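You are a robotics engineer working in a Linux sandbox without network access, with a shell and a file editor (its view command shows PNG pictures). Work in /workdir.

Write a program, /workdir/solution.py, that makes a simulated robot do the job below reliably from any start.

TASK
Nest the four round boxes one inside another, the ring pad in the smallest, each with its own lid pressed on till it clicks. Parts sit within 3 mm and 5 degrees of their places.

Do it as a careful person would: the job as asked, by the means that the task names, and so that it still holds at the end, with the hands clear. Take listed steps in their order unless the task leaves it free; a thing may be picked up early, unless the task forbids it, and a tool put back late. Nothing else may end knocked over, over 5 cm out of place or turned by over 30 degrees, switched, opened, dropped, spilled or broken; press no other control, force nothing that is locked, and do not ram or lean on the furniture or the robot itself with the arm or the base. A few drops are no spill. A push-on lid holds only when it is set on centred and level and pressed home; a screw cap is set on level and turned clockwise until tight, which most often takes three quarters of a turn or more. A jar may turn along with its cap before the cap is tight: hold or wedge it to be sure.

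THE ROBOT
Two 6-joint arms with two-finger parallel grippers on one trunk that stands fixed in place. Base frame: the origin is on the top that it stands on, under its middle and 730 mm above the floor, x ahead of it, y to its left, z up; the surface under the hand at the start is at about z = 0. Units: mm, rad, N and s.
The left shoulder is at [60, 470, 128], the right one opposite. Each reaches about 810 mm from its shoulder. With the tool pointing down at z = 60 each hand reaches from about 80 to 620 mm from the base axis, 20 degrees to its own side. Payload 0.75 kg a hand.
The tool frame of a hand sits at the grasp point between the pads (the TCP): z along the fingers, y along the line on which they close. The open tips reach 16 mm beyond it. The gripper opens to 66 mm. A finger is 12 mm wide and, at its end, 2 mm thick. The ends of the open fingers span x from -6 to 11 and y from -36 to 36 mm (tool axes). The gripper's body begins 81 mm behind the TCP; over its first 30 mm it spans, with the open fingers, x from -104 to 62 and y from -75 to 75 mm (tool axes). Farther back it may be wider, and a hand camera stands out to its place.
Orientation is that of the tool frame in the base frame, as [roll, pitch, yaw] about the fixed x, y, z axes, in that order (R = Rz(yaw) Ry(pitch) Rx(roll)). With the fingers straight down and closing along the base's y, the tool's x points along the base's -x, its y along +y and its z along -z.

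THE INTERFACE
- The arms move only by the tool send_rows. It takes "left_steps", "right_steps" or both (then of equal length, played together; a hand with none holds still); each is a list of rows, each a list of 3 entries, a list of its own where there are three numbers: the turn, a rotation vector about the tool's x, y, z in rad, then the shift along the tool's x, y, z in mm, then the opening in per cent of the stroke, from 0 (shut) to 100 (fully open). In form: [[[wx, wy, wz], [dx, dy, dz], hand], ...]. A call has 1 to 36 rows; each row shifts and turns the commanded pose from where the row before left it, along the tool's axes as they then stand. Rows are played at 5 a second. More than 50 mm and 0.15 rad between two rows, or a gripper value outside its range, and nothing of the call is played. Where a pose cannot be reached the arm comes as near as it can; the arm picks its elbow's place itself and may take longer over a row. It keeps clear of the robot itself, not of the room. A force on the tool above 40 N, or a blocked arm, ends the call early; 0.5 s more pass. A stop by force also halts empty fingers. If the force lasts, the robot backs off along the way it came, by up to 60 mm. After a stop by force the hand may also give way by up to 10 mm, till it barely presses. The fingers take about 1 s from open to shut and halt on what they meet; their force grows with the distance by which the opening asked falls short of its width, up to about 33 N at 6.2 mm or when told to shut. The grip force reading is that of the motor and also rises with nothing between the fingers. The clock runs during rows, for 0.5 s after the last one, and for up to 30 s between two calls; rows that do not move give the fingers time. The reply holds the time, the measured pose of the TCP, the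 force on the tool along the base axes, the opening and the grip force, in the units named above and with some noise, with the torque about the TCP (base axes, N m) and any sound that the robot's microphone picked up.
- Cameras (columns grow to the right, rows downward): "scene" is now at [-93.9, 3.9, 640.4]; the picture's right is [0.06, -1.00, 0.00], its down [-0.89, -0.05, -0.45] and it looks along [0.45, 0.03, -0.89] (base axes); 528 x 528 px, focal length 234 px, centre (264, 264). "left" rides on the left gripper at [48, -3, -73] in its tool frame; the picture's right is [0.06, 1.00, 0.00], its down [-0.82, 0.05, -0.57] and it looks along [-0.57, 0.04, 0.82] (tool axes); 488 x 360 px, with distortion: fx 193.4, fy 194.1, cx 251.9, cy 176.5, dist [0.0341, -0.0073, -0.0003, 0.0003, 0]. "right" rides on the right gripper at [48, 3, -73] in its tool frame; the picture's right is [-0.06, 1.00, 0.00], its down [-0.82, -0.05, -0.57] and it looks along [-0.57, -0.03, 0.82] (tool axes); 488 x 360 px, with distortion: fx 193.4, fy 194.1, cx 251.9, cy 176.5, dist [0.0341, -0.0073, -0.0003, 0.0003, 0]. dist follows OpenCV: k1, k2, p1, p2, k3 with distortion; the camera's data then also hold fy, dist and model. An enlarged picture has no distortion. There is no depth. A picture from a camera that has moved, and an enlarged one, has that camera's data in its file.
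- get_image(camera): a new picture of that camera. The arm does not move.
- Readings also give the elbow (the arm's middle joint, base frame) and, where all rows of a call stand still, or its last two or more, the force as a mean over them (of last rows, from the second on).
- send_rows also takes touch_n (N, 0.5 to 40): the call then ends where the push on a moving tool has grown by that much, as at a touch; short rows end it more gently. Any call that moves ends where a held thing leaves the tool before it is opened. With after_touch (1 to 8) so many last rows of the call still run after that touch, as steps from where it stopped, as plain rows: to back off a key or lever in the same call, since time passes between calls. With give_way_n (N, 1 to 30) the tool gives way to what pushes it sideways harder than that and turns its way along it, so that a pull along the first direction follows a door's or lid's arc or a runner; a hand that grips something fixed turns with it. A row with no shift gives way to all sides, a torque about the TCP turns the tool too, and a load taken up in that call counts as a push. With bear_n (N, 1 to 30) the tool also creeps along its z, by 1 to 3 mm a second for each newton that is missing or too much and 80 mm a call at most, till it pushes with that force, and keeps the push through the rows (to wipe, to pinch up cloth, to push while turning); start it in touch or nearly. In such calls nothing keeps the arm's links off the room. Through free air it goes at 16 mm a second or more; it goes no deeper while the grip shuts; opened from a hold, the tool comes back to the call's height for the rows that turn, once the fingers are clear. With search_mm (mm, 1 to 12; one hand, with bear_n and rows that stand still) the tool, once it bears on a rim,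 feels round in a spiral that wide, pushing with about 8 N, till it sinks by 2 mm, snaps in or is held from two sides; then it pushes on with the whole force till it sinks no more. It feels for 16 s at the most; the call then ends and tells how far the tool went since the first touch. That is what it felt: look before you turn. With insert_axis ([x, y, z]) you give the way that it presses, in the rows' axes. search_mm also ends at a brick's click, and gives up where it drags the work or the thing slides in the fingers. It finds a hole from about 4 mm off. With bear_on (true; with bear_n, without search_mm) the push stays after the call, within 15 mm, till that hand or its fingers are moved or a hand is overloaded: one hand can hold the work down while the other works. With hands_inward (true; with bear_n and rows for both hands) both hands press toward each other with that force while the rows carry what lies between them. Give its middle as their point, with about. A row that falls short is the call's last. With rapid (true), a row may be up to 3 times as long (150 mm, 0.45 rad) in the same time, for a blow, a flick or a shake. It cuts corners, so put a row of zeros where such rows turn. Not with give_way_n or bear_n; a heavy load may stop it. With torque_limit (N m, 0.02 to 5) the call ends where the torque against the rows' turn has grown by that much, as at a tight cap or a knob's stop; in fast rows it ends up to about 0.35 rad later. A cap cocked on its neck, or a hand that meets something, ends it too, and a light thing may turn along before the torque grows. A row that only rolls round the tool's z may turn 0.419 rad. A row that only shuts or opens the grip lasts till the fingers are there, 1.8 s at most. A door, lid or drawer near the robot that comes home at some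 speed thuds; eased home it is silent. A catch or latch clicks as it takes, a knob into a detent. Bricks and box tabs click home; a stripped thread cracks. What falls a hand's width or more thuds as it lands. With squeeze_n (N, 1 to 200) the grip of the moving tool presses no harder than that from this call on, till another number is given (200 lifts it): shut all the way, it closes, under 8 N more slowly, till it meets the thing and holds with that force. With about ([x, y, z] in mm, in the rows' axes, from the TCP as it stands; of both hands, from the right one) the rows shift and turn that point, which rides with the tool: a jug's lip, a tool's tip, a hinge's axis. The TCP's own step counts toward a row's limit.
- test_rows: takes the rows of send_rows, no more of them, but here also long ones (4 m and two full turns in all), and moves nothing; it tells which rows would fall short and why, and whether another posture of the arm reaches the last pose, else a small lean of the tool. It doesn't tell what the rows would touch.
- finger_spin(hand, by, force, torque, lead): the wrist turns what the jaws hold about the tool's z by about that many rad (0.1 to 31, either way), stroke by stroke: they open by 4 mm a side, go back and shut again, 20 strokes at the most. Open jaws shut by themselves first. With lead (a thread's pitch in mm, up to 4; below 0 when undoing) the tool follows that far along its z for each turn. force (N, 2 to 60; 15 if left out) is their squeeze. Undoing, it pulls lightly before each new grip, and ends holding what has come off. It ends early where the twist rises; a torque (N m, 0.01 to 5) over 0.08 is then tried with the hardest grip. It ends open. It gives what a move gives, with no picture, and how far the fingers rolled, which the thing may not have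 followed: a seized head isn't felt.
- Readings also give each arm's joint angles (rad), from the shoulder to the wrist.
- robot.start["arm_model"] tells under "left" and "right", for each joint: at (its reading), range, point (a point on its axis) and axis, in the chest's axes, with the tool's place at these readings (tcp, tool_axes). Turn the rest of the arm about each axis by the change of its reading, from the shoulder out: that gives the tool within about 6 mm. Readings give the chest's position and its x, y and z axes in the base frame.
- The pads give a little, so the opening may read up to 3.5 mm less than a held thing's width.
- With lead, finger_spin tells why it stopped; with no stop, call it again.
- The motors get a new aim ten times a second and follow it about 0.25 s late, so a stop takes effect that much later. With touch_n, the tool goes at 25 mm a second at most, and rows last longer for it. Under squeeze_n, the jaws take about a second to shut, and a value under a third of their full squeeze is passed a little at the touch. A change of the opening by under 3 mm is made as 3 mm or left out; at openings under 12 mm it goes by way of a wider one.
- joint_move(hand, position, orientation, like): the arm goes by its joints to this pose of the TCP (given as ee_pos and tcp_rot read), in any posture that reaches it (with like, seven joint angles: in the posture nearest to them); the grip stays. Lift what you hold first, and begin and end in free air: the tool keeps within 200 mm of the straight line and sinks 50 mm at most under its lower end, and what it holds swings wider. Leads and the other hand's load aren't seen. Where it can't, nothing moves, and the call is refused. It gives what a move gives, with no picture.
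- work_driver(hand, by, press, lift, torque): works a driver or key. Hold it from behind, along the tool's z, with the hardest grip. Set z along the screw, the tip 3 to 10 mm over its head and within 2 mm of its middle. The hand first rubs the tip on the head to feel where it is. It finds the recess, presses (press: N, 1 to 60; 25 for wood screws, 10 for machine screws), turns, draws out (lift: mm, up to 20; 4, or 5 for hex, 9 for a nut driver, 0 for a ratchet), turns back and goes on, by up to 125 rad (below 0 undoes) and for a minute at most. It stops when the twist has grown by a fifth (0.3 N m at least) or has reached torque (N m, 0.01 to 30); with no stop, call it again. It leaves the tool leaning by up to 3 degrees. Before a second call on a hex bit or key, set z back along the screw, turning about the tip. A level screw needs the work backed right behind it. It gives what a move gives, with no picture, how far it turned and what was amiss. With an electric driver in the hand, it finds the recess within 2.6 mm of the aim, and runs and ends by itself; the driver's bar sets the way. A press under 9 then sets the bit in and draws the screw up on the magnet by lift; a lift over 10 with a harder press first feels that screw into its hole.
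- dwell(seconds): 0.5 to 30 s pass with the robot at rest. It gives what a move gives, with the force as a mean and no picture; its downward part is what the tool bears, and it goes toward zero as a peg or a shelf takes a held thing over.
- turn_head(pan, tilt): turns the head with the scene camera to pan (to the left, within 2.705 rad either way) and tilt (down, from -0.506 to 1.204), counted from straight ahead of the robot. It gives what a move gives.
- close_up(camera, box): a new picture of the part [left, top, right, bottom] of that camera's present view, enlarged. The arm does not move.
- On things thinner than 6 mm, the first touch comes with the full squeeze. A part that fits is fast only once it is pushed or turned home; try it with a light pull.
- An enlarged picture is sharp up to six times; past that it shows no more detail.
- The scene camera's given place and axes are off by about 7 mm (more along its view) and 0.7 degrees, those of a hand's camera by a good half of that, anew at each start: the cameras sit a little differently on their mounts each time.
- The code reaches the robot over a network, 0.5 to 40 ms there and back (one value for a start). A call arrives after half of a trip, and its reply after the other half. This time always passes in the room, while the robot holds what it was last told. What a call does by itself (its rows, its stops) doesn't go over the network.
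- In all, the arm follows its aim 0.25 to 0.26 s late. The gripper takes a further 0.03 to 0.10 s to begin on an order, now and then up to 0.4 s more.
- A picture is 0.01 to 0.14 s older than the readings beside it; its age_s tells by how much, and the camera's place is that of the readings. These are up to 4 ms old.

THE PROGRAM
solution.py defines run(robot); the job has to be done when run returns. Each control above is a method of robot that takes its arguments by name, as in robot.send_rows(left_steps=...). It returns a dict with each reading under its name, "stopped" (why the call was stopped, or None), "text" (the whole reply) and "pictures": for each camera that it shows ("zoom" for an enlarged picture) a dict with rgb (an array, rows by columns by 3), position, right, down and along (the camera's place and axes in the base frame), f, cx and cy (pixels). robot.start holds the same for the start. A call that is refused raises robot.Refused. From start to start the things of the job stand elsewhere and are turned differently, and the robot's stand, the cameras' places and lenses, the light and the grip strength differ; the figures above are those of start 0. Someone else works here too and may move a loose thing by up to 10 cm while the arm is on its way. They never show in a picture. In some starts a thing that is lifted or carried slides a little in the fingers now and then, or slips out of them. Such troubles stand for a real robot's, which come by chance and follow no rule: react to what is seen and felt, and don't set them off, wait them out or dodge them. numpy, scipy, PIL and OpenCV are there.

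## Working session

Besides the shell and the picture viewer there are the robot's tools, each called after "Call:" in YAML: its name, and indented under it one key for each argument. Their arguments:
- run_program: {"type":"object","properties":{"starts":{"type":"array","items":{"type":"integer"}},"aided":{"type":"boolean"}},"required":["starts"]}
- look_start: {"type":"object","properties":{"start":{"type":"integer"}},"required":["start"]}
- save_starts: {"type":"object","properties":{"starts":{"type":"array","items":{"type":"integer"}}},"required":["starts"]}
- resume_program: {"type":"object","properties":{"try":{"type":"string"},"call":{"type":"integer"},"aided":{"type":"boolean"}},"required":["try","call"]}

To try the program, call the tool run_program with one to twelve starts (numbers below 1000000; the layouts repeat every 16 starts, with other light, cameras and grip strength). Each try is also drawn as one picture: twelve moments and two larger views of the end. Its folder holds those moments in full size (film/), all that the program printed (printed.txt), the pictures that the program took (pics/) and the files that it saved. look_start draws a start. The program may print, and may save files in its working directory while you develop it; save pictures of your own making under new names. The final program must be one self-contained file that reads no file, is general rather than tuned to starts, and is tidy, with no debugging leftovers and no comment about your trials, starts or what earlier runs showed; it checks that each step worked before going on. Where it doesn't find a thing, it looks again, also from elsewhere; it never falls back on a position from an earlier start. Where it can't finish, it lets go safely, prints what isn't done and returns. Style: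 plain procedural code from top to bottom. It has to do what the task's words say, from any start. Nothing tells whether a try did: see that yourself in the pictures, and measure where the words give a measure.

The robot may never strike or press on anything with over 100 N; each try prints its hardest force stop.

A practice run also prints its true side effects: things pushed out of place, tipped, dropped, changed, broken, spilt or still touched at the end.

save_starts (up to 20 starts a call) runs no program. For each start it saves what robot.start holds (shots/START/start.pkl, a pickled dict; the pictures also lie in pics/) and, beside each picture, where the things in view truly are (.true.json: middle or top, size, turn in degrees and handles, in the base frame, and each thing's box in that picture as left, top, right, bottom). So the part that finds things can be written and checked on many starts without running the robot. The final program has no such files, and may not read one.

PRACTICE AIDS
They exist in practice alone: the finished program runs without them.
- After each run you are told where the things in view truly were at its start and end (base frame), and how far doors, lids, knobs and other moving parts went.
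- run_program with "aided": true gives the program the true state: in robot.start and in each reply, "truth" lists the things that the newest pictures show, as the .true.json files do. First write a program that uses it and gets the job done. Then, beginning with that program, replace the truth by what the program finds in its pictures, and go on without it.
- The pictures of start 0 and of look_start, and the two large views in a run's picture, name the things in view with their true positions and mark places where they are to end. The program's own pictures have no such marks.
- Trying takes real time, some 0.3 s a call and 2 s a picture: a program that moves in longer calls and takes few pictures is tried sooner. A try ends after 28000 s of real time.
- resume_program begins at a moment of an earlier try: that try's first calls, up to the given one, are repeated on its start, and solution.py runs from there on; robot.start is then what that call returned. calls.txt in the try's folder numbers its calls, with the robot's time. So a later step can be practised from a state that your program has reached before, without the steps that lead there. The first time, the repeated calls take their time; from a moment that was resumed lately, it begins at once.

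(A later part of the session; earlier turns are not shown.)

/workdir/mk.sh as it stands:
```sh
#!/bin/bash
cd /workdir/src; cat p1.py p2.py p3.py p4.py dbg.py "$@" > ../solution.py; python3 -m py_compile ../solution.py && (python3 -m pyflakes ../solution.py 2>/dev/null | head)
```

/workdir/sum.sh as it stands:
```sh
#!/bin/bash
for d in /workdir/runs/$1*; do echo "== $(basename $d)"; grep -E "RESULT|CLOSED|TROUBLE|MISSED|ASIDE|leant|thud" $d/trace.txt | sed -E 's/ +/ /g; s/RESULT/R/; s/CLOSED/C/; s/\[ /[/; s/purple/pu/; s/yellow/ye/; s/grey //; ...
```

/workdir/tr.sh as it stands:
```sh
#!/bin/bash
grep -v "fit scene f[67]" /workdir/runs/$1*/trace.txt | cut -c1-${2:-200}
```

```bash
cd /workdir; cat src/p4.py src/dbg.py
```

```text
# ---------------------------------------------------------------- taking and setting down

def rise(world, hand, height, speed=45):
    p = hand.p + height * UP
    move(world, hand, p, within_reach(hand, p, hand.R), speed)


def settle(world, hand, p, R, tolerance, tries):
    """Bring the hand as near to a pose as its friction allows."""
    for _ in range(tries):
        if apart(p, hand.p) > tolerance or abs(p[2] - hand.p[2]) > 1.5:
            move(world, hand, p, R, 20)


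def pick(world, part, plan):
    """Close in on the part under the hand's camera and grip it."""
    hand, grasp = plan.hand, plan.grasp

    def pose(height):
        p, R = tool_pose(grasp, plan.taking, part.p + height * part.R[:, 2], part.R[:, 2])
        return p, within_reach(hand, p, R)

    trace('PICK', part.name, hand.name, 'lean', grasp.lean, 'side', grasp.side, 'bearings', plan.taking, plan.bearing, 'cost', plan.cost)
    hand.opening, hand.grasp = grasp.opening, grasp
    reach_out(world, hand, *pose(60))
    loosen(world, part, [3, 3, 2, 0.04, 0.04, 0.001])
    for height, reach in ((27, 9), (0, 3)):
        check_place(world, hand, part, reach)
        move(world, hand, *pose(height), 45)
    settle(world, hand, *pose(0), 1.5, 2)
    set_opening(world, hand, 0, squeeze_n=7 if part.kind == 'pad' else 200)
    trace('gap', hand.gap, 'of', grasp.width)
    if not 0.4 * grasp.width < hand.gap < grasp.width + 3:
        raise RuntimeError(f'the fingers missed the {part.name}')
    # The fingers centre and align the part in the direction in which they close.
    across = hand.R[:, 1]
    p = part.p + across * ((hand.p + hand.R @ grasp.foot - part.p) @ across)
    axis = unit(part.R[:, 2] - across * (part.R[:, 2] @ across))
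    put(world, part, p, turn_onto(part.R[:, 2], axis) @ part.R, hold_doubt(hand, 2), hand)
    hand.load, part.placed = part, False


def load_pose(plan, foot):
    """The hand's pose that holds its load level with the foot at this place."""
    hand = plan.hand
    held = Record(lean=plan.grasp.lean, foot=(hand.load.p - hand.p) @ hand.R, axis=hand.load.R[:, 2] @ hand.R)
    p, R = tool_pose(held, plan.bearing, foot)
    for _ in range(3):
        R = within_reach(hand, p, R)
        p = foot - R @ held.foot
    return p, R


def bring(world, plan, target, spot, heights):
    """Lift the load and lower it by stages to spot(height), looking at it and the target at each."""
    hand = plan.hand
    rise(world, hand, 30)
    check_load(world, hand, reach=9)
    travel(world, hand, *load_pose(plan, spot(heights[0])))
    for height in heights[1:]:
        check_load(world, hand, [target])
        move(world, hand, *load_pose(plan, spot(height)), 35)
    check_load(world, hand, [target], 3)


def set_down(world, plan, spot, tolerance):
    """Lower the load onto its spot, and again if it lands too far off."""
    hand = plan.hand
    for _ in range(5):
        settle(world, hand, *load_pose(plan, spot + 4 * UP), tolerance + 0.3, 2)
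        move(world, hand, *load_pose(plan, spot - 1.5 * UP), 15, learn=False)
        if apart(hand.load.p, spot) < tolerance:
            break
    let_go(world, hand)


def let_go(world, hand):
    """Open the fingers and draw them up and away."""
    part, hand.load = hand.load, None
    put(world, part, part.p, np.eye(3), [2, 2, 2, 0.04, 0.04, 0.001])
    for box in known_parts(world):
        if is_inside(part, box):
            jostle(world, box, 2)
    set_opening(world, hand, hand.grasp.release)
    rise(world, hand, 40)


def set_aside(world, part, *onward):
    """Stand a part, held already or not, on a free spot of the board."""
    plan = best_detour(world, part, *onward)
    hand = plan.hand
    trace('ASIDE', part.name, plan.foot, plan.cost)
    if part.holder is None:
        pick(world, part, plan)
        rise(world, hand, 30)
        check_load(world, hand, reach=9)
    reach_out(world, hand, *load_pose(plan, plan.foot + 20 * UP))
    set_down(world, plan, plan.foot, 3)
    check_place(world, hand, part, 9, scene=True)


def fetch(world, part, *goal):
    """Grip a part so that it can go to the goal, first standing it elsewhere if that takes another hand or grasp."""
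    for _ in range(3):
        plan = best_plan(world, part, *goal)
        if plan.cost < np.inf:
            pick(world, part, plan)
            return plan
        set_aside(world, part, *goal)
    raise RuntimeError(f'no hand can take the {part.name} to its place')


def press(world, hand):
    """Push straight down, harder and harder, till the lid clicks."""
    start = hand.command.q
    bend = -jacobian(hand.p, true_pose(hand, hand.q)[2], hand.joints)[2]
    bend /= bend @ bend
    for depth in np.arange(3, 40, 2.5):
        if not world.clicked:
            play(world, hand, [start + (depth - 1.25) * bend] + [start + depth * bend] * 2)
            trace('press', depth, hand.p, hand.force, world.clicked)
    move(world, hand, hand.p, hand.R, learn=False)


# ---------------------------------------------------------------- the steps of the job

def slack(part, box):
    """How far off the middle of a box a part may stand. An open box only has to leave room for its lid."""
    return {'box': box.inner - part.r - 4.5, 'lid': 2.5, 'pad': 4.0}[part.kind]


def off_middle(part, box):
    """The heart of a closed box lies between its own middle and that of its contents, so errors do not add up."""
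    return apart(part.p + part.heart, box.p)


def check_nested(world, hand, part, box, tolerance=np.inf):
    """Note and tell whether the part stands on the box's floor, near enough to its middle."""
    check_place(world, hand, part, 8, [box], True)
    trace('RESULT', part.name, part.p + part.heart - floor_of(box) - part.under * UP, tilt_of(part))
    stands = container_of(world, part) is box and stands_flat(world, part)
    part.placed = stands and off_middle(part, box) < min(tolerance, slack(part, box))
    if part.placed and part.under:
        world.parts[box.colour + ' lid'].heart = 0.55 * level(part.p + part.heart - box.p)
    return part.placed


def hover_over(world, box):
    """Take a hand to where it looks into a box and can reach down into it. Gives that hand."""
    probe = Record(name=box.name, kind='probe', r=15, h=0, p=rim_of(box) + 8 * UP, R=np.eye(3), holder=None)
    plan = best_plan(world, probe, probe.p)
    if plan.cost == np.inf:
        raise RuntimeError(f'no hand can reach into the {box.name}')
    plan.hand.opening, plan.hand.grasp = plan.grasp.opening, plan.grasp
    reach_out(world, plan.hand, *tool_pose(plan.grasp, plan.taking, probe.p + 27 * UP))
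    return plan.hand


def poke(world, hand, points):
    """Lead the shut fingertips through these points, and take them up again."""
    R = hand.R
    set_opening(world, hand, 0)
    for p in points:
        move(world, hand, p, R, 20, learn=False)
    rise(world, hand, 45)
    set_opening(world, hand, 45)


def lower_pad(world, pad, box):
    """Lower the pad into the box as far as the fingers can go, and let it slide down. Gives the hand."""
    plan = fetch(world, pad, rim_of(box) - 7 * UP, 40)
    hand = plan.hand
    bring(world, plan, box, lambda height: rim_of(box) + height * UP, (35, 15, 4))
    settle(world, hand, *load_pose(plan, rim_of(box) + 4 * UP), 0.7, 4)
    depth = hand.p[2] - pad.p[2] - 1.5 - 5 * np.sin(abs(plan.grasp.lean))
    move(world, hand, *load_pose(plan, rim_of(box) - depth * UP), 12, learn=False)
    trace('pad', pad.p - rim_of(box), depth)
    let_go(world, hand)
    return hand


def insert_pad(world, pad, box):
    """Put the pad into the box, and push it down if it sticks."""
    if tilt_of(box) > 0.1:
        set_aside(world, box)
    hand = hover_over(world, box) if is_inside(pad, box) else lower_pad(world, pad, box)
    for pushes in range(3):
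        if pushes:
            poke(world, hand, [floor_of(box) + (pad.h + height) * UP for height in (20, -1)])
        put(world, pad, floor_of(box) + 2 * UP, np.eye(3), [1.5, 1.5, 6, 0.1, 0.1, 0.001])
        if check_nested(world, hand, pad, box):
            return
    forget(world, pad)


def nudge(world, box, outer):
    """Push an open box from within towards the middle of the one that it stands in, if it needs that."""
    hand = hover_over(world, box)
    if not check_nested(world, hand, box, outer):
        way = unit(level(outer.p - box.p))
        start = rim_of(box) + (box.inner - 16) * way
        poke(world, hand, [start + 15 * UP, start - 10 * UP, start - 10 * UP + (off_middle(box, outer) + 4) * way])
        put(world, box, floor_of(outer) - 4 * way, np.eye(3), [3, 3, 1, 0.01, 0.01, 0.001])
        check_nested(world, hand, box, outer)


def nest_open_box(world, box, outer):
    """Stand an open box in the next one, off the middle by the room that the outer finger needs."""
    if container_of(world, box) is outer and stands_flat(world, box):
        nudge(world, box, outer)
        return
    plan = fetch(world, box, floor_of(outer), outer.h - 20, SHY)
    aside = SHY * unit(level(floor_of(outer) - load_pose(plan, floor_of(outer))[0]))

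    def spot(height):
        return floor_of(outer) + height * UP + aside * (1 - 0.6 * ramp(height, 25, outer.h))

    clear = safe_height(world, plan.hand) - (plan.hand.p - box.p + floor_of(outer))[2]
    bring(world, plan, outer, spot, (clear, outer.h - 15, 22, 5))
    set_down(world, plan, spot(0), 1.4)
    check_nested(world, plan.hand, box, outer)


def close_box(world, lid, box):
    """Slide the lid onto its box and press till it clicks. From then on the lid stands for the closed box."""
    seat = lid.h - FLOOR
    plan = fetch(world, lid, rim_of(box) - seat * UP, 40)
    hand, outer = plan.hand, container_of(world, box) or box

    def spot(height):
        return rim_of(box) + height * UP + 0.35 * ramp(height, 4, 15) * level(outer.p - box.p)

    world.clicked = False
    bring(world, plan, box, spot, (35, 15, 4))
    try:
        for _ in range(4):
            settle(world, hand, *load_pose(plan, spot(4)), 0.7, 4)
            move(world, hand, *load_pose(plan, spot(-7.5)), 12, learn=False)
            trace('lid', lid.p - rim_of(box))
            if lid.p[2] < spot(-4)[2]:
                move(world, hand, *load_pose(plan, spot(-seat)), 12, learn=False)
                trace('lid', lid.p - rim_of(box))
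                press(world, hand)
                break
            move(world, hand, *load_pose(plan, spot(12)), 20)
            loosen(world, box, [2, 2, 0.5, 0.005, 0.005, 0.001])
            check_load(world, hand, [box])
    finally:
        if world.clicked:
            lid.under = box.h - seat
            for part in with_contents(world, box):
                del world.parts[part.name]
    if not world.clicked:
        raise RuntimeError(f'the {lid.name} did not click')
    let_go(world, hand)
    check_place(world, hand, lid, 5, scene=True)
    trace('CLOSED', lid.name, lid.p - box.p - lid.under * UP, tilt_of(lid))
    if tilt_of(lid) > 0.07 or abs(lid.p[2] - lid.under - box.p[2]) > 3:
        raise RuntimeError(f'the {lid.name} is not level on its box')


def centre_closed_box(world, lid, outer):
    """Take a closed box by its knob and stand it in the middle of the next one."""
    def spot(height):
        return floor_of(outer) - lid.heart + (lid.under + height) * UP

    inside = is_inside(lid, outer)
    plan = fetch(world, lid, spot(0), 10 if inside else outer.h + 10)
    if inside:
        rise(world, plan.hand, 5, 15)
        check_load(world, plan.hand, [outer])
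    else:
        bring(world, plan, outer, spot, (105, outer.h + 8, 20, 5))
    set_down(world, plan, spot(0), 0.6)
    check_nested(world, plan.hand, lid, outer, 1.0 + 0.4 * world.repeats)


# ---------------------------------------------------------------- the job

STEPS = [(insert_pad, 'grey pad', 'purple box', 'the ring pad in the purple box'),
         (close_box, 'purple lid', 'purple box', 'the lid on the purple box'),
         (nest_open_box, 'pink box', 'teal box', 'the pink box in the teal one'),
         (nest_open_box, 'yellow box', 'pink box', 'the yellow box in the pink one'),
         (centre_closed_box, 'purple lid', 'yellow box', 'the purple box in the middle of the yellow one'),
         (close_box, 'yellow lid', 'yellow box', 'the lid on the yellow box'),
         (centre_closed_box, 'yellow lid', 'pink box', 'the yellow box in the middle of the pink one'),
         (close_box, 'pink lid', 'pink box', 'the lid on the pink box'),
         (centre_closed_box, 'pink lid', 'teal box', 'the pink box in the middle of the teal one'),
         (close_box, 'teal lid', 'teal box', 'the lid on the teal box')]


def open_steps(world):
    """What is left to do. A part drops out of the world once a lid has closed over it."""
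    left = [(step, world.parts[name], world.parts[target], words) for step, name, target, words in STEPS
            if name in world.parts and target in world.parts]
    return [(step, part, box, words) for step, part, box, words in left
            if step is close_box or not part.placed or off_middle(part, box) > slack(part, box)]


def get_ready(world):
    """Find the fingertips, the parts and the arms' errors."""
    for hand in world.hands:
        if not hand.ready:
            find_fingertips(world, hand)
    look_for(world, world.parts['teal box'])
    for hand in world.hands:
        if not hand.ready:
            find_arm(world, hand)
            hand.ready = True


def clear_hands(world):
    """Put down what is held, and take both hands away from the work."""
    for hand in world.hands:
        if hand.load is not None and hand.gap < 0.4 * hand.grasp.width:
            lose_load(world, hand)
        if hand.load is None and hand.opening == 0:
            set_opening(world, hand, hand.grasp.release)
        park(world, hand)
        take_command(world, hand, rest_place(hand))
        if hand.load is not None:
            survey(world)
            set_aside(world, hand.load)
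            park(world, hand)


def run(robot):
    robot = logged(robot)  # trace(
    world = new_world(robot)
    troubled, last = False, None
    for _ in range(40):
        try:
            if troubled:
                clear_hands(world)
            if not all(hand.ready for hand in world.hands):
                get_ready(world)
            survey(world)
            if not open_steps(world):
                break
            step, part, box, words = open_steps(world)[0]
            world.repeats, last = world.repeats + 1 if words == last else 0, words
            if world.repeats > 6:
                break
            trace('STEP', words, world.repeats); checkpoint(world, '%s_%s_%d' % (step.__name__, part.colour, world.repeats))
            look_for(world, box)
            look_for(world, part)
            step(world, part, box)
            troubled = False
        except (RuntimeError, robot.Refused) as trouble:
            print(f'Trying again: {trouble}')
            trace('TROUBLE', trouble)
            troubled = True
        finally:  # trace(
            save_logs(robot)  # trace(
    for _ in range(3):
        try:
            clear_hands(world)
            break
        except (RuntimeError, robot.Refused) as trouble:
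            print(f'While clearing the hands: {trouble}')
    for *_, words in open_steps(world):
        print(f'Not done: {words}')
    save_logs(robot)  # trace(
import pickle, time
np.set_printoptions(precision=2, suppress=True, linewidth=200)
TRACE = []; MOVES = []; CLOCK = [0]; DRAW = [None]; ECHO = [False]
def trace(*a):
    s = '%5.0f ' % CLOCK[0] + ' '.join('%.3f' % x if isinstance(x, float) else str(x) for x in a); TRACE.append(s)
    if ECHO[0]: print(s)
def trace_fit(world, views, parts, found, step):
    trace('   fit', views[0].eye.name, 'f%.0f' % views[0].f[0], ' '.join('%s:%d/%d' % (p.name[:2] + p.name.split()[1][0], p.met, p.expected) for p in parts if p.expected))
    if DRAW[0]: DRAW[0](world, views, parts, found, step)
def trace_move(world, hand, start, goal, way, command, learn):
    MOVES.append((hand.name, start, goal, way, command, hand.q.copy(), hand.friction.lag.copy(), hand.load is not None, weight_levers(hand, hand.q), learn))
    p, R = true_pose(hand, goal)[:2]
    trace('   move', hand.name[0], hand.p.round(1), 'short', (p - hand.p).round(1), ((goal - hand.q) * 1000).round(1), 'F', hand.force, 'st %.0f' % stretch(hand, p, R))
def logged(robot):
    log = []
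    def add(name, kw, r):
        q = {k: v for k, v in r.items() if k != 'pictures'}
        q['pictures'] = {c: {k: v for k, v in p.items() if k != 'rgb'} for c, p in r.get('pictures', {}).items()}
        log.append(dict(call=name, kw=kw, r=q, line=len(TRACE)))
        CLOCK[0] = r.get('time', CLOCK[0])
        if name != 'start':
            extra = [l for l in r.get('text', '').splitlines() if not l.startswith(('time', 'left', 'right', 'chest', 'head'))]
            if (extra and not q['pictures']) or r.get('stopped'): trace('   TEXT', len(log) - 1, r.get('stopped'), extra)
    def wrap(name):
        def f(**kw):
            r = getattr(robot, name)(**kw); add(name, kw, r); return r
        return f
    add('start', {}, robot.start)
    out = Record(start=robot.start, Refused=robot.Refused, log=log)
    for name in ('send_rows', 'test_rows', 'get_image', 'close_up', 'joint_move', 'dwell', 'turn_head'): setattr(out, name, wrap(name))
    return out
def checkpoint(world, name):
    robot = world.robot; world.robot = None; views = world.views; world.views = None
    start = {k: v for k, v in robot.start.items() if k != 'pictures'}
    start['pictures'] = {c: dict(p, rgb=p['rgb'].shape) for c, p in robot.start['pictures'].items()}
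    pickle.dump((world, start), open('cp_%s.pkl' % name, 'wb')); world.robot = robot; world.views = views
    trace('CHECKPOINT', name, 'call', len(robot.log) - 1)
def save_logs(robot):
    pickle.dump(robot.log, open('log.pkl', 'wb')); pickle.dump(MOVES, open('moves.pkl', 'wb')); open('trace.txt', 'w').write('\n'.join(TRACE) + '\n')
```

```bash
cd /workdir; ./mk.sh && echo built; cp -r src src_019; python3 -c "import solution; print('ok')"
```

```text
built
ok
```

Call:
run_program:
  starts: [58,59,60,61,62,63,73,49,50,64]

```text
start 58: the program ran to its end; ended at 464 s after 326 calls; force stops 0; side effects: none; picture: runs/019_start58/film.png
truly, at the start (base frame, mm): pink round box middle [202.0, -271.0, 45.0], turned -104.0 degrees; yellow round box middle [420.0, 203.0, 34.0], turned 170.0 degrees; purple round box middle [160.0, 37.0, 22.0], turned -93.0 degrees; ring pad middle [170.0, 110.0, 20.0], turned -90.0 degrees; teal round lid middle [233.0, 240.0, 28.0], turned -90.0 degrees; pink round lid middle [373.0, -277.0, 26.0], turned -74.0 degrees; yellow round lid middle [403.0, 331.0, 25.0], turned -128.0 degrees; purple round lid middle [413.0, -57.0, 23.0], turned 2.0 degrees; teal round box middle [295.0, 5.0, 57.0], turned -90.0 degrees; round box board middle [295.0, 5.0, 5.0], turned 90.0 degrees
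truly, at the end (base frame, mm): teal round lid middle [295.0, 6.0, 103.0], turned -100.0 degrees
Trying again: the yellow box is not where it should be

start 59: the program ran to its end; ended at 538 s after 362 calls; force stops 0; side effects: none; picture: runs/019_start59/film.png
truly, at the start (base frame, mm): pink round box middle [213.0, -243.0, 45.0], turned -172.0 degrees; yellow round box middle [471.0, 153.0, 34.0], turned -4.0 degrees; purple round box middle [201.0, -62.0, 22.0], turned -113.0 degrees; ring pad middle [205.0, 10.0, 20.0], turned 138.0 degrees; teal round lid middle [268.0, 142.0, 28.0], turned -173.0 degrees; pink round lid middle [415.0, -232.0, 26.0], turned 21.0 degrees; yellow round lid middle [432.0, 289.0, 24.0], turned 4.0 degrees; purple round lid middle [497.0, -91.0, 23.0], turned 58.0 degrees; teal round box middle [345.0, -45.0, 57.0], turned -90.0 degrees; round box board middle [345.0, -45.0, 5.0], turned 90.0 degrees
truly, at the end (base frame, mm): teal round lid middle [347.0, -44.0, 103.0], turned -175.0 degrees; teal round box middle [347.0, -44.0, 57.0], turned -91.0 degrees; round box board middle [345.0, -45.0, 5.0], turned 90.0 degrees

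start 60: the program ran to its end; ended at 459 s after 315 calls; force stops 0; side effects: none; picture: runs/019_start60/film.png
truly, at the start (base frame, mm): pink round box middle [171.0, -289.0, 45.0], turned -91.0 degrees; yellow round box middle [438.0, 137.0, 34.0], turned -176.0 degrees; purple round box middle [155.0, -62.0, 22.0], turned -47.0 degrees; ring pad middle [170.0, 110.0, 20.0], turned -90.0 degrees; teal round lid middle [220.0, 304.0, 28.0], turned 39.0 degrees; pink round lid middle [430.0, -297.0, 24.0], turned 83.0 degrees; yellow round lid middle [450.0, 303.0, 23.0], turned 23.0 degrees; purple round lid middle [460.0, 38.0, 22.0], turned -144.0 degrees; teal round box middle [295.0, 5.0, 57.0], turned -90.0 degrees; round box board middle [295.0, 5.0, 5.0], turned 90.0 degrees
truly, at the end (base frame, mm): teal round lid middle [294.0, 7.0, 103.0], turned 22.0 degrees

start 61: the program ran to its end; ended at 574 s after 369 calls; force stops 0; side effects: none; picture: runs/019_start61/film.png
truly, at the start (base frame, mm): pink round box middle [248.0, -228.0, 45.0], turned -13.0 degrees; yellow round box middle [384.0, 109.0, 34.0], turned -10.0 degrees; purple round box middle [214.0, -15.0, 22.0], turned 147.0 degrees; ring pad middle [220.0, 60.0, 20.0], turned -90.0 degrees; teal round lid middle [268.0, 269.0, 28.0], turned 11.0 degrees; pink round lid middle [453.0, -368.0, 25.0], turned 51.0 degrees; yellow round lid middle [471.0, 248.0, 25.0], turned -64.0 degrees; purple round lid middle [478.0, -80.0, 23.0], turned 81.0 degrees; teal round box middle [345.0, -45.0, 57.0], turned -90.0 degrees; round box board middle [345.0, -45.0, 5.0], turned 90.0 degrees
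truly, at the end (base frame, mm): teal round lid middle [346.0, -45.0, 103.0], turned -6.0 degrees; teal round box middle [346.0, -45.0, 57.0], turned -90.0 degrees

start 62: the program ran to its end; ended at 591 s after 403 calls; force stops 0; side effects: none; picture: runs/019_start62/film.png
truly, at the start (base frame, mm): pink round box middle [127.0, -276.0, 44.0], turned 149.0 degrees; yellow round box middle [439.0, 66.0, 34.0], turned -23.0 degrees; purple round box middle [183.0, -140.0, 22.0], turned -117.0 degrees; ring pad middle [145.0, -15.0, 20.0], turned -153.0 degrees; teal round lid middle [217.0, 234.0, 28.0], turned -78.0 degrees; pink round lid middle [378.0, -177.0, 26.0], turned 97.0 degrees; yellow round lid middle [435.0, 235.0, 25.0], turned 123.0 degrees; purple round lid middle [260.0, -201.0, 23.0], turned 98.0 degrees; teal round box middle [295.0, 5.0, 57.0], turned -90.0 degrees; round box board middle [295.0, 5.0, 5.0], turned 90.0 degrees
truly, at the end (base frame, mm): teal round lid middle [295.0, 5.0, 103.0], turned -84.0 degrees

start 63: the program ran to its end; ended at 507 s after 332 calls; force stops 0; side effects: none; picture: runs/019_start63/film.png
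truly, at the start (base frame, mm): pink round box middle [182.0, -294.0, 45.0], turned -43.0 degrees; yellow round box middle [510.0, 117.0, 33.0], turned 24.0 degrees; purple round box middle [216.0, -152.0, 22.0], turned 16.0 degrees; ring pad middle [249.0, 67.0, 20.0], turned 167.0 degrees; teal round lid middle [283.0, 190.0, 28.0], turned -90.0 degrees; pink round lid middle [400.0, -295.0, 26.0], turned -5.0 degrees; yellow round lid middle [445.0, 230.0, 25.0], turned -90.0 degrees; purple round lid middle [480.0, -127.0, 23.0], turned -44.0 degrees; teal round box middle [345.0, -45.0, 57.0], turned -90.0 degrees; round box board middle [345.0, -45.0, 5.0], turned 90.0 degrees
truly, at the end (base frame, mm): teal round lid middle [345.0, -44.0, 103.0], turned -101.0 degrees; teal round box middle [345.0, -44.0, 57.0], turned -90.0 degrees; round box board middle [345.0, -45.0, 5.0], turned 90.0 degrees

start 73: the program ran to its end; ended at 461 s after 314 calls; force stops 0; side effects: none; picture: runs/019_start73/film.png
truly, at the start (base frame, mm): pink round box middle [204.0, -212.0, 45.0], turned 162.0 degrees; yellow round box middle [486.0, 155.0, 34.0], turned -7.0 degrees; purple round box middle [201.0, -93.0, 22.0], turned -114.0 degrees; ring pad middle [212.0, 9.0, 20.0], turned 126.0 degrees; teal round lid middle [270.0, 321.0, 28.0], turned -61.0 degrees; pink round lid middle [448.0, -273.0, 26.0], turned -54.0 degrees; yellow round lid middle [493.0, 330.0, 21.0], turned -35.0 degrees; purple round lid middle [495.0, -4.0, 23.0], turned -151.0 degrees; teal round box middle [345.0, 5.0, 57.0], turned -90.0 degrees; round box board middle [345.0, 5.0, 5.0], turned 90.0 degrees
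truly, at the end (base frame, mm): teal round lid middle [345.0, 6.0, 103.0], turned -84.0 degrees

start 49: the program ran to its end; ended at 479 s after 322 calls; force stops 0; side effects: none; picture: runs/019_start49/film.png
truly, at the start (base frame, mm): pink round box middle [147.0, -266.0, 45.0], turned -121.0 degrees; yellow round box middle [440.0, 147.0, 34.0], turned 15.0 degrees; purple round box middle [143.0, -8.0, 22.0], turned -97.0 degrees; ring pad middle [169.0, 77.0, 20.0], turned 113.0 degrees; teal round lid middle [223.0, 299.0, 28.0], turned 69.0 degrees; pink round lid middle [393.0, -229.0, 26.0], turned 81.0 degrees; yellow round lid middle [412.0, 284.0, 25.0], turned 29.0 degrees; purple round lid middle [446.0, -8.0, 23.0], turned 94.0 degrees; teal round box middle [295.0, 5.0, 57.0], turned -90.0 degrees; round box board middle [295.0, 5.0, 5.0], turned 90.0 degrees
truly, at the end (base frame, mm): teal round lid middle [295.0, 6.0, 103.0], turned 52.0 degrees

start 50: the program ran to its end; ended at 512 s after 333 calls; force stops 0; side effects: none; picture: runs/019_start50/film.png
truly, at the start (base frame, mm): pink round box middle [249.0, -391.0, 43.0], turned 157.0 degrees; yellow round box middle [486.0, 102.0, 34.0], turned 10.0 degrees; purple round box middle [204.0, -128.0, 22.0], turned 159.0 degrees; ring pad middle [237.0, 45.0, 20.0], turned 89.0 degrees; teal round lid middle [289.0, 256.0, 28.0], turned -71.0 degrees; pink round lid middle [484.0, -298.0, 26.0], turned -35.0 degrees; yellow round lid middle [480.0, 264.0, 23.0], turned -47.0 degrees; purple round lid middle [306.0, -182.0, 23.0], turned -19.0 degrees; teal round box middle [345.0, -45.0, 57.0], turned -90.0 degrees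; round box board middle [345.0, -45.0, 5.0], turned 90.0 degrees
truly, at the end (base frame, mm): teal round lid middle [345.0, -44.0, 103.0], turned -90.0 degrees; teal round box middle [345.0, -44.0, 57.0], turned -90.0 degrees; round box board middle [345.0, -45.0, 5.0], turned 90.0 degrees

start 64: the program ran to its end; ended at 473 s after 322 calls; force stops 0; side effects: none; picture: runs/019_start64/film.png
truly, at the start (base frame, mm): pink round box middle [151.0, -274.0, 45.0], turned 16.0 degrees; yellow round box middle [401.0, 136.0, 34.0], turned -106.0 degrees; purple round box middle [118.0, -97.0, 22.0], turned 144.0 degrees; ring pad middle [100.0, -25.0, 20.0], turned -48.0 degrees; teal round lid middle [177.0, 292.0, 28.0], turned -169.0 degrees; pink round lid middle [354.0, -170.0, 26.0], turned 98.0 degrees; yellow round lid middle [348.0, 330.0, 25.0], turned 98.0 degrees; purple round lid middle [402.0, 10.0, 23.0], turned -98.0 degrees; teal round box middle [245.0, 5.0, 57.0], turned -90.0 degrees; round box board middle [245.0, 5.0, 5.0], turned 90.0 degrees
truly, at the end (base frame, mm): teal round lid middle [245.0, 6.0, 103.0], turned -180.0 degrees
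```

```bash
cd /workdir; ./sum.sh 019
```

```text
== 019_start49
 75 R pad [-0.09 0.92 -0. ] 0.000| 129 C pu lid [-0.27 -0.62 -0.03] 0.000| 168 R pi box [-6.99 5.05 0.03] 0.000| 210 R ye box [8.99 2.53 0.01] 0.000| 261 R pu lid [-0.64 0.45 0.07] 0.000| 309 C ye lid [1.16 -0.71 -0.06] 0.000| 350 R ye lid [0.35 0.13 -0.03] 0.000| 406 C pi lid [0.39 -0.24 0.01] 0.000| 428 R pi lid [0.1 -0.01 0.05] 0.000| 472 C te lid [-0.81 1.05 -0.09] 0.000|
== 019_start50
 72 R pad [-0.71 -0.6 -0. ] 0.000| 117 C pu lid [-0.38 -0.42 -0.05] 0.000| 155 R pi box [8.3 -3.37 0.07] 0.000| 155 ASIDE ye box [220. 20. 9.] 4.152| 254 R ye box [9.07 -3.22 0.05] 0.000| 302 R pu lid [-0.83 -0.36 0.09] 0.000| 356 C ye lid [-0.63 1.26 -0.03] 0.000| 389 R ye lid [0.08 -0.05 -0.03] 0.000| 434 C pi lid [0.95 0.4 -0.03] 0.000| 456 R pi lid [0.29 0.71 0.01] 0.000| 504 C te lid [-0.49 0.42 -0.07] 0.000|
== 019_start58
 72 R pad [-0.11 0.81 0. ] 0.000| 129 C pu lid [-0.34 -1.46 -0. ] 0.000| 166 R pi box [-6.73 7.12 0.05] 0.000| 177 TROUBLE the ye box is not where it should be| 219 R ye box [8.21 2.41 0.01] 0.000| 259 R pu lid [0.15 0.08 0.04] 0.000| 307 C ye lid [-0.03 0.08 -0.05] 0.000| 328 R ye lid [-0.01 0.2 -0.05] 0.000| 384 C pi lid [0.04 0.06 -0.03] 0.000| 405 R pi lid [-0.13 -0.42 0.01] 0.000| 458 C te lid [-0.59 0.82 -0.08] 0.000|
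== 019_start59
 72 R pad [0.27 0.05 0. ] 0.000| 114 C pu lid [-0.25 -1.71 -0.02] 0.000| 150 R pi box [-4.71 7.01 0.08] 0.000| 150 ASIDE ye box [200. 20. 9.] 5.187| 246 R ye box [9.31 -1.78 0.04] 0.000| 284 R pu lid [0.37 -0.29 0.05] 0.000| 343 C ye lid [-0.19 -0.14 -0.03] 0.000| 379 R ye lid [1.21 -0.46 -0.03] 0.000| 401 R ye lid [0.61 0.26 -0.02] 0.000| 448 C pi lid [0.19 -0.31 -0.01] 0.000| 477 R pi lid [0.07 -0.33 0.03] 0.000| 531 C te lid [-0.69 1.08 -0.05] 0.000|
== 019_start60
 76 R pad [-0.73 0.13 0. ] 0.000| 122 C pu lid [-0.18 0.21 -0.03] 0.000| 168 R pi box [8.9 -1.13 0.03] 0.000| 210 R ye box [8.12 5.1 0.01] 0.000| 247 R pu lid [-0.68 0.48 0.04] 0.000| 303 C ye lid [-1.07 1.38 -0.04] 0.000| 325 R ye lid [0.12 0.37 -0.01] 0.000| 378 C pi lid [-0.72 -1.14 -0.02] 0.000| 400 R pi lid [0.05 0.35 0.02] 0.000| 452 C te lid [-1.16 1.88 -0.08] 0.000|
== 019_start61
 72 R pad [0.35 0.03 0. ] 0.000| 124 C pu lid [-0.04 -0.13 -0.01] 0.000| 161 R pi box [-5. 6.81 0.07] 0.000| 161 ASIDE ye box [260. 60. 9.] 3.557| 257 R ye box [9.17 -2.74 0.03] 0.000| 292 R pu lid [0.27 0.39 0.08] 0.000| 348 C ye lid [-0.31 0.14 -0.01] 0.000| 393 R ye lid [-0.22 -0.5 -0.02] 0.000| 447 C pi lid [-0.67 -0.8 -0.02] 0.000| 488 R pi lid [-0.78 -1.3 0.02] 0.000| 508 R pi lid [0.47 0.26 0.01] 0.000| 566 C te lid [0.17 -0.38 -0.09] 0.000|
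== 019_start62
 67 R pad [2.89 1.31 -0.19] 0.091| 82 R pad [0.71 0.16 -0. ] 0.000| 121 C pu lid [0.28 -0.92 -0.05] 0.000| 158 R pi box [8.84 -1.62 0.05] 0.000| 202 R ye box [-9.56 -8.37 0.05] 0.000| 213 R ye box [-9.5 -8.36 0.02] 0.000| 230 R ye box [-2.69 -4.64 0.07] 0.000| 273 R pu lid [-0.82 -0.65 0.07] 0.000| 311 R pu lid [-0.27 -0.77 0.04] 0.000| 363 C ye lid [0.32 -0.81 -0. ] 0.000| 404 R ye lid [-0.84 0.78 0.01] 0.000| 426 R ye lid [0.56 -1.57 0.03] 0.000| 458 R ye lid [-0.69 0.54 0.02] 0.000| 510 C pi lid [-0.4 -0.76 -0.05] 0.000| 532 R pi lid [-0.41 0.35 0.01] 0.000| 584 C te lid [-0.53 0.29 -0.14] 0.000|
== 019_start63
 76 R pad [0.25 -0.53 0.02] 0.000| 123 C pu lid [-0.77 -1.23 -0.04] 0.000| 165 R pi box [8.06 -3.49 0.05] 0.000| 165 ASIDE ye box [240. 20. 9.] 4.868| 257 R ye box [7.66 -3.13 0.06] 0.000| 299 R pu lid [-0.28 -0.34 0.05] 0.000| 350 C ye lid [-0.1 0.71 -0.04] 0.000| 379 R ye lid [0.7 0.45 -0.02] 0.000| 421 C pi lid [-0.15 0.47 -0.01] 0.000| 448 R pi lid [0.1 0.29 0.03] 0.000| 499 C te lid [-0.75 1.01 -0.1 ] 0.000|
== 019_start64
 74 R pad [0.44 -0.68 0. ] 0.000| 117 C pu lid [0.33 -0.7 -0.06] 0.000| 154 R pi box [-7.07 5.88 -0.01] 0.000| 197 R ye box [7.94 3.51 0.03] 0.000| 246 R pu lid [0.3 -0.43 0.04] 0.000| 292 C ye lid [0.61 -0.09 -0.03] 0.000| 334 R ye lid [0.25 0.2 0.03] 0.000| 381 C pi lid [-0.18 -1.95 0.01] 0.000| 413 R pi lid [-0.19 -0.6 0.03] 0.000| 466 C te lid [-0.3 0.55 -0.1 ] 0.000|
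== 019_start73
 65 R pad [0.16 0.01 0. ] 0.000| 121 C pu lid [-0.73 -1.02 -0.05] 0.000| 158 R pi box [8.82 -0.32 0.02] 0.001| 201 R ye box [9.12 -0.71 0.05] 0.000| 249 R pu lid [0.74 0.01 0.05] 0.000| 308 C ye lid [-0.79 1. -0.03] 0.000| 328 R ye lid [-0.08 0.3 0.01] 0.000| 373 C pi lid [-0.88 -0.98 -0.03] 0.000| 394 R pi lid [-0.12 0.01 0.02] 0.000| 454 C te lid [-0.59 0.73 -0.1 ] 0.000|
```

View /workdir/runs/019_start58/film.png

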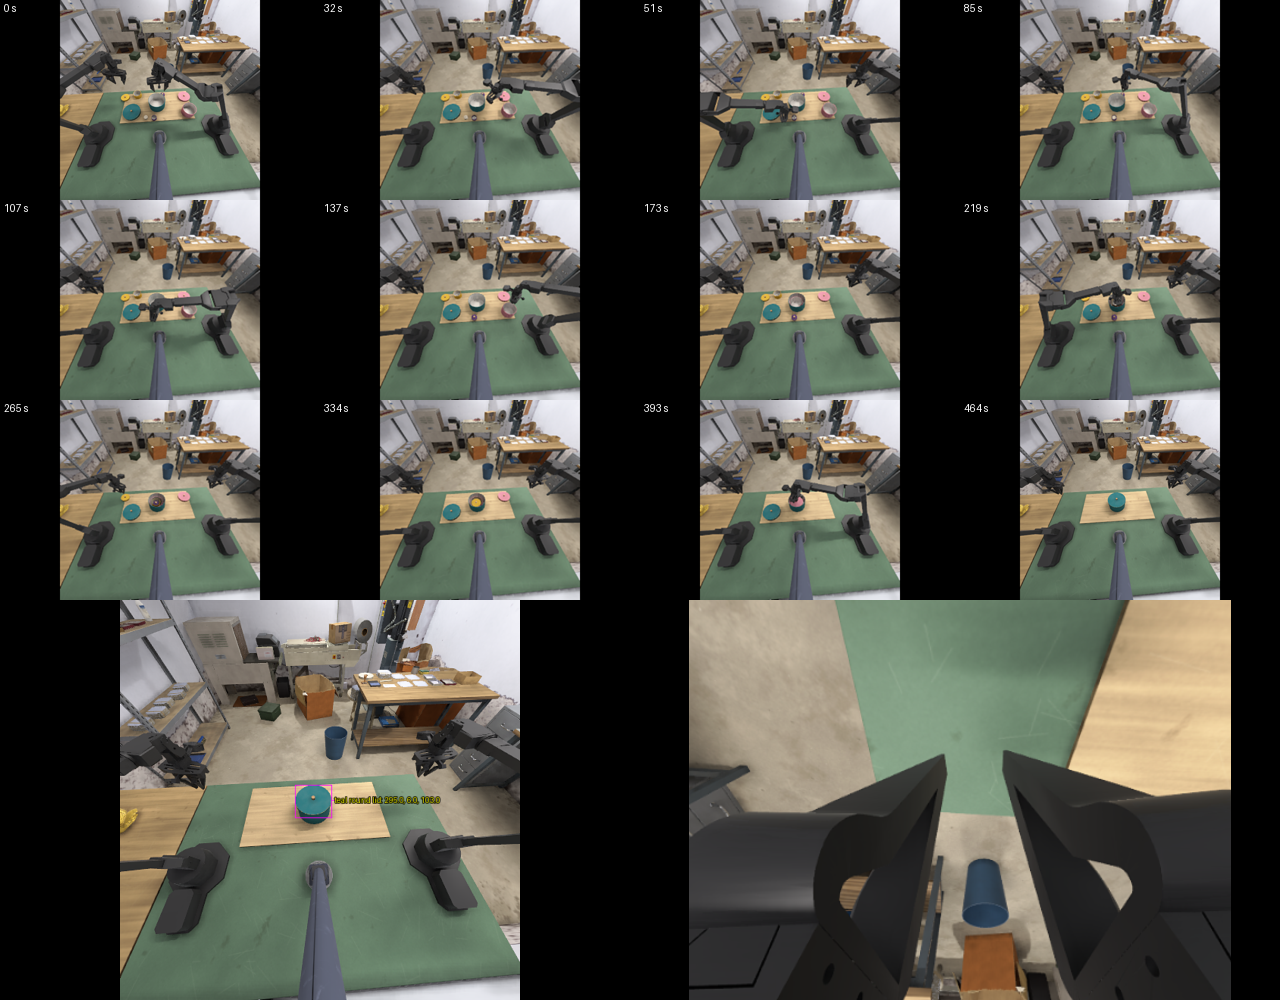

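```bash
cd /workdir; ./tr.sh 019_start62 170 | grep -v "   fit" | awk '$1>=52 && $1<=84' | cut -c1-170; echo ......; ./tr.sh 019_start62 170 | grep -v "   fit" | awk '$1>=188 && $1<=312' | grep -v " move " | cut -c1-170
```

```text
   53    move r [ 185.  -141.2   81.8] short [-1.1  0.3 -0.3] [ 2.2  2.  -1.8  1.7  2.9  3.1] F [1.  3.1 2.5] st 375
   53    dz pink box 2.043 0.155
   53    grey pad 89/103 [ 185.12 -141.28   69.79] axis [-3. -1.] held [ 0.92 -0.11 11.86] [-80.  -1.]
   53    purple box 229/230 [ 184.1  -140.91    9.  ] axis [0. 0.]
   55    move r [ 184.2 -141.2   61.9] short [-0.2  0.4 -0.3] [-0.3  2.5 -2.4  2.2  2.   1.8] F [-2.8 -5.3 -1.4] st 366
   55    dz pink box 2.012 0.154
   55    grey pad 100/103 [ 184.45 -141.19   49.95] axis [-2. -0.] held [ 0.92 -0.12 11.79] [-81.  -1.]
   55    purple box 171/171 [ 183.99 -140.85    9.  ] axis [0. 0.]
   58    move r [ 184.5 -139.9   50.8] short [-0.7 -0.9 -0.3] [ 1.9 -2.4  4.2 -2.2 -1.1  5.8] F [0.4 3.6 0.5] st 361
   58    dz pink box 1.981 0.154
   58    grey pad 103/103 [ 184.66 -139.9    38.95] axis [ 1. -1.] held [ 0.96 -0.11 11.77] [-82.  -1.]
   58    purple box 146/146 [ 184.03 -140.83    9.  ] axis [0. 0.]
   60    move r [ 184.5 -140.4   50.4] short [-0.6 -0.4  0.2] [ 2.  -2.1  1.9 -2.   0.2  5.7] F [3.3 7.1 0.6] st 361
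   63    move r [ 185.1 -139.8   37.1] short [-1.1 -1.  -0.4] [ 0.4 -3.   5.6  3.2 -2.5  0.9] F [2.1 7.  2.7] st 356
   63 pad [ 1.17  0.98 -9.48] 9.870
   67    move r [ 184.3 -140.3   76. ] short [0.1 0.4 1.3] [ 0.3 -3.5 -0.1 -0.4 -1.   1.4] F [ 2.3  5.6 -2.6] st 373
   67    dz pink box 1.964 0.153
   67    grey pad 29/34 [ 184.81 -140.46   11.81] axis [-87.  27.]
   67    purple box 303/307 [ 181.92 -141.78    9.  ] axis [0. 0.]
   67 RESULT grey pad [ 2.89  1.31 -0.19] 0.091
   74    move r [ 182.3 -141.3   51.2] short [-0.4 -0.5 -0.4] [-0.9  0.1  1.2  2.8  0.5 -5. ] F [1.7 0.8 1.7] st 361
   77    move r [ 182.5 -140.4   32.3] short [-0.5 -1.4 -2.5] [-1.5  3.5  5.   3.1 -3.8 -6.4] F [2.1 5.  8.9] st 353
   80    move r [ 182.3 -140.1   77.1] short [ 0.2 -0.3  0.2] [-2.8 -1.2  0.9  3.9 -0.2 -3.6] F [-0.8 -1.6 -3.1] st 372
   82    dz pink box 1.934 0.153
   82    dz grey pad -0.631 0.009
   82    grey pad 30/40 [ 182.33 -141.69   12.  ] axis [-0.  0.]
   82    purple box 303/306 [ 181.62 -141.84    9.  ] axis [0. 0.]
   82 RESULT grey pad [ 0.71  0.16 -0.  ] 0.000
   82    dz pink box 2.001 0.153
   82 STEP the lid on the purple box 0
   82 CHECKPOINT close_box_purple_0 call 52
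   82 PICK purple lid right lean 0.000 side 0 bearings 0.932 1.216 cost 1.172
......
  190    yellow box 253/276 [296.41  -3.56  36.54] axis [-1.  1.] held [ -0.29 -38.58  34.42] [-1.  6.]
  190    pink box 212/241 [302.72   2.33  12.02] axis [ 0. -0.]
  193    yellow box 219/237 [294.44  -3.39  18.74] axis [ 0. -4.] held [ -0.36 -38.54  34.45] [0. 4.]
  193    pink box 161/193 [302.79   2.33  12.02] axis [ 0. -0.]
  202    yellow box 303/319 [293.72  -5.88  15.06] axis [-0.  0.]
  202    pink box 255/291 [303.28   2.49  12.01] axis [-0. -0.]
  202 RESULT yellow box [-9.56 -8.37  0.05] 0.000
  202 STEP the yellow box in the pink one 1
  202 CHECKPOINT nest_open_box_yellow_1 call 140
  213    yellow box 246/265 [293.66  -5.92  15.02] axis [-0.  0.]
  213    pink box 207/240 [303.16   2.44  12.01] axis [-0. -0.]
  213 RESULT yellow box [-9.5  -8.36  0.02] 0.000
  230    yellow box 337/357 [300.5   -1.97  15.06] axis [-0. -0.]
  230    pink box 251/256 [303.2    2.67  12.  ] axis [-0. -0.]
  230 RESULT yellow box [-2.69 -4.64  0.07] 0.000
  230 STEP the purple box in the middle of the yellow one 0
  230 CHECKPOINT centre_closed_box_purple_0 call 154
  230 PICK purple lid right lean 0.087 side 0 bearings 1.214 1.096 cost 0.372
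  236    dz purple lid -1.457 0.003
  236    purple lid 114/123 [ 182.05 -142.79   24.  ] axis [0. 0.]
  238    purple lid 110/118 [ 182.39 -142.64   24.01] axis [0. 0.]
  242 gap 14.400 of 16.000
  245    purple lid 73/83 [ 184.01 -143.54   52.46] axis [-5.  4.] held [ 0.82 -0.14 16.31] [-84.  -1.]
  252    purple lid 105/112 [300.75  -2.27 139.78] axis [-3. -2.] held [ 0.85 -0.17 16.21] [-85.  -2.]
  252    yellow box 280/301 [300.55  -1.92  15.  ] axis [-0. -0.]
  255    purple lid 73/83 [300.56  -2.49  90.02] axis [2. 4.] held [ 0.9  -0.12 16.16] [-86.  -2.]
  255    yellow box 235/272 [300.51  -1.96  15.  ] axis [-0. -0.]
  258    purple lid 71/83 [300.4   -3.38  52.25] axis [ 5. 11.] held [ 1.02 -0.11 15.91] [-90.  -2.]
  258    yellow box 193/225 [300.62  -1.97  15.01] axis [-0. -0.]
  261    purple lid 63/83 [300.75  -2.73  38.08] axis [0. 1.] held [ 1.11 -0.12 15.8 ] [-91.  -2.]
  261    yellow box 136/164 [300.53  -2.07  15.  ] axis [-0.  0.]
  273    dz purple lid 0.913 0.030
  273    purple lid 116/173 [300.07  -2.16  33.12] axis [-0. -0.]
  273    yellow box 246/283 [300.89  -1.51  15.  ] axis [0. 0.]
  273 RESULT purple lid [-0.82 -0.65  0.07] 0.000
  273 STEP the purple box in the middle of the yellow one 1
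  273 CHECKPOINT centre_closed_box_purple_1 call 185
  273 PICK purple lid right lean 0.000 side 0 bearings 0.835 1.096 cost 0.930
  277    dz purple lid 1.177 0.018
  277    purple lid 86/121 [300.59  -1.83  33.08] axis [-0.  0.]
  280    purple lid 92/109 [300.49  -2.04  33.07] axis [-0.  0.]
  284 gap 14.400 of 16.000
  286    purple lid 70/113 [300.76  -1.04  38.18] axis [-13. -12.] held [-1.51 -0.05 16.  ] [18.  0.]
  286    yellow box 138/159 [300.82  -1.53  15.01] axis [0. 0.]
  311    dz purple lid 0.823 0.018
  311    purple lid 115/182 [300.85  -1.63  33.09] axis [-0. -0.]
  311    yellow box 238/257 [301.13  -0.86  15.  ] axis [0. 0.]
  311 RESULT purple lid [-0.27 -0.77  0.04] 0.000
  311 STEP the lid on the yellow box 0
  311 CHECKPOINT close_box_yellow_0 call 208
  311 PICK yellow lid left lean 0.087 side 0 bearings -0.561 -1.097 cost 0.779
```

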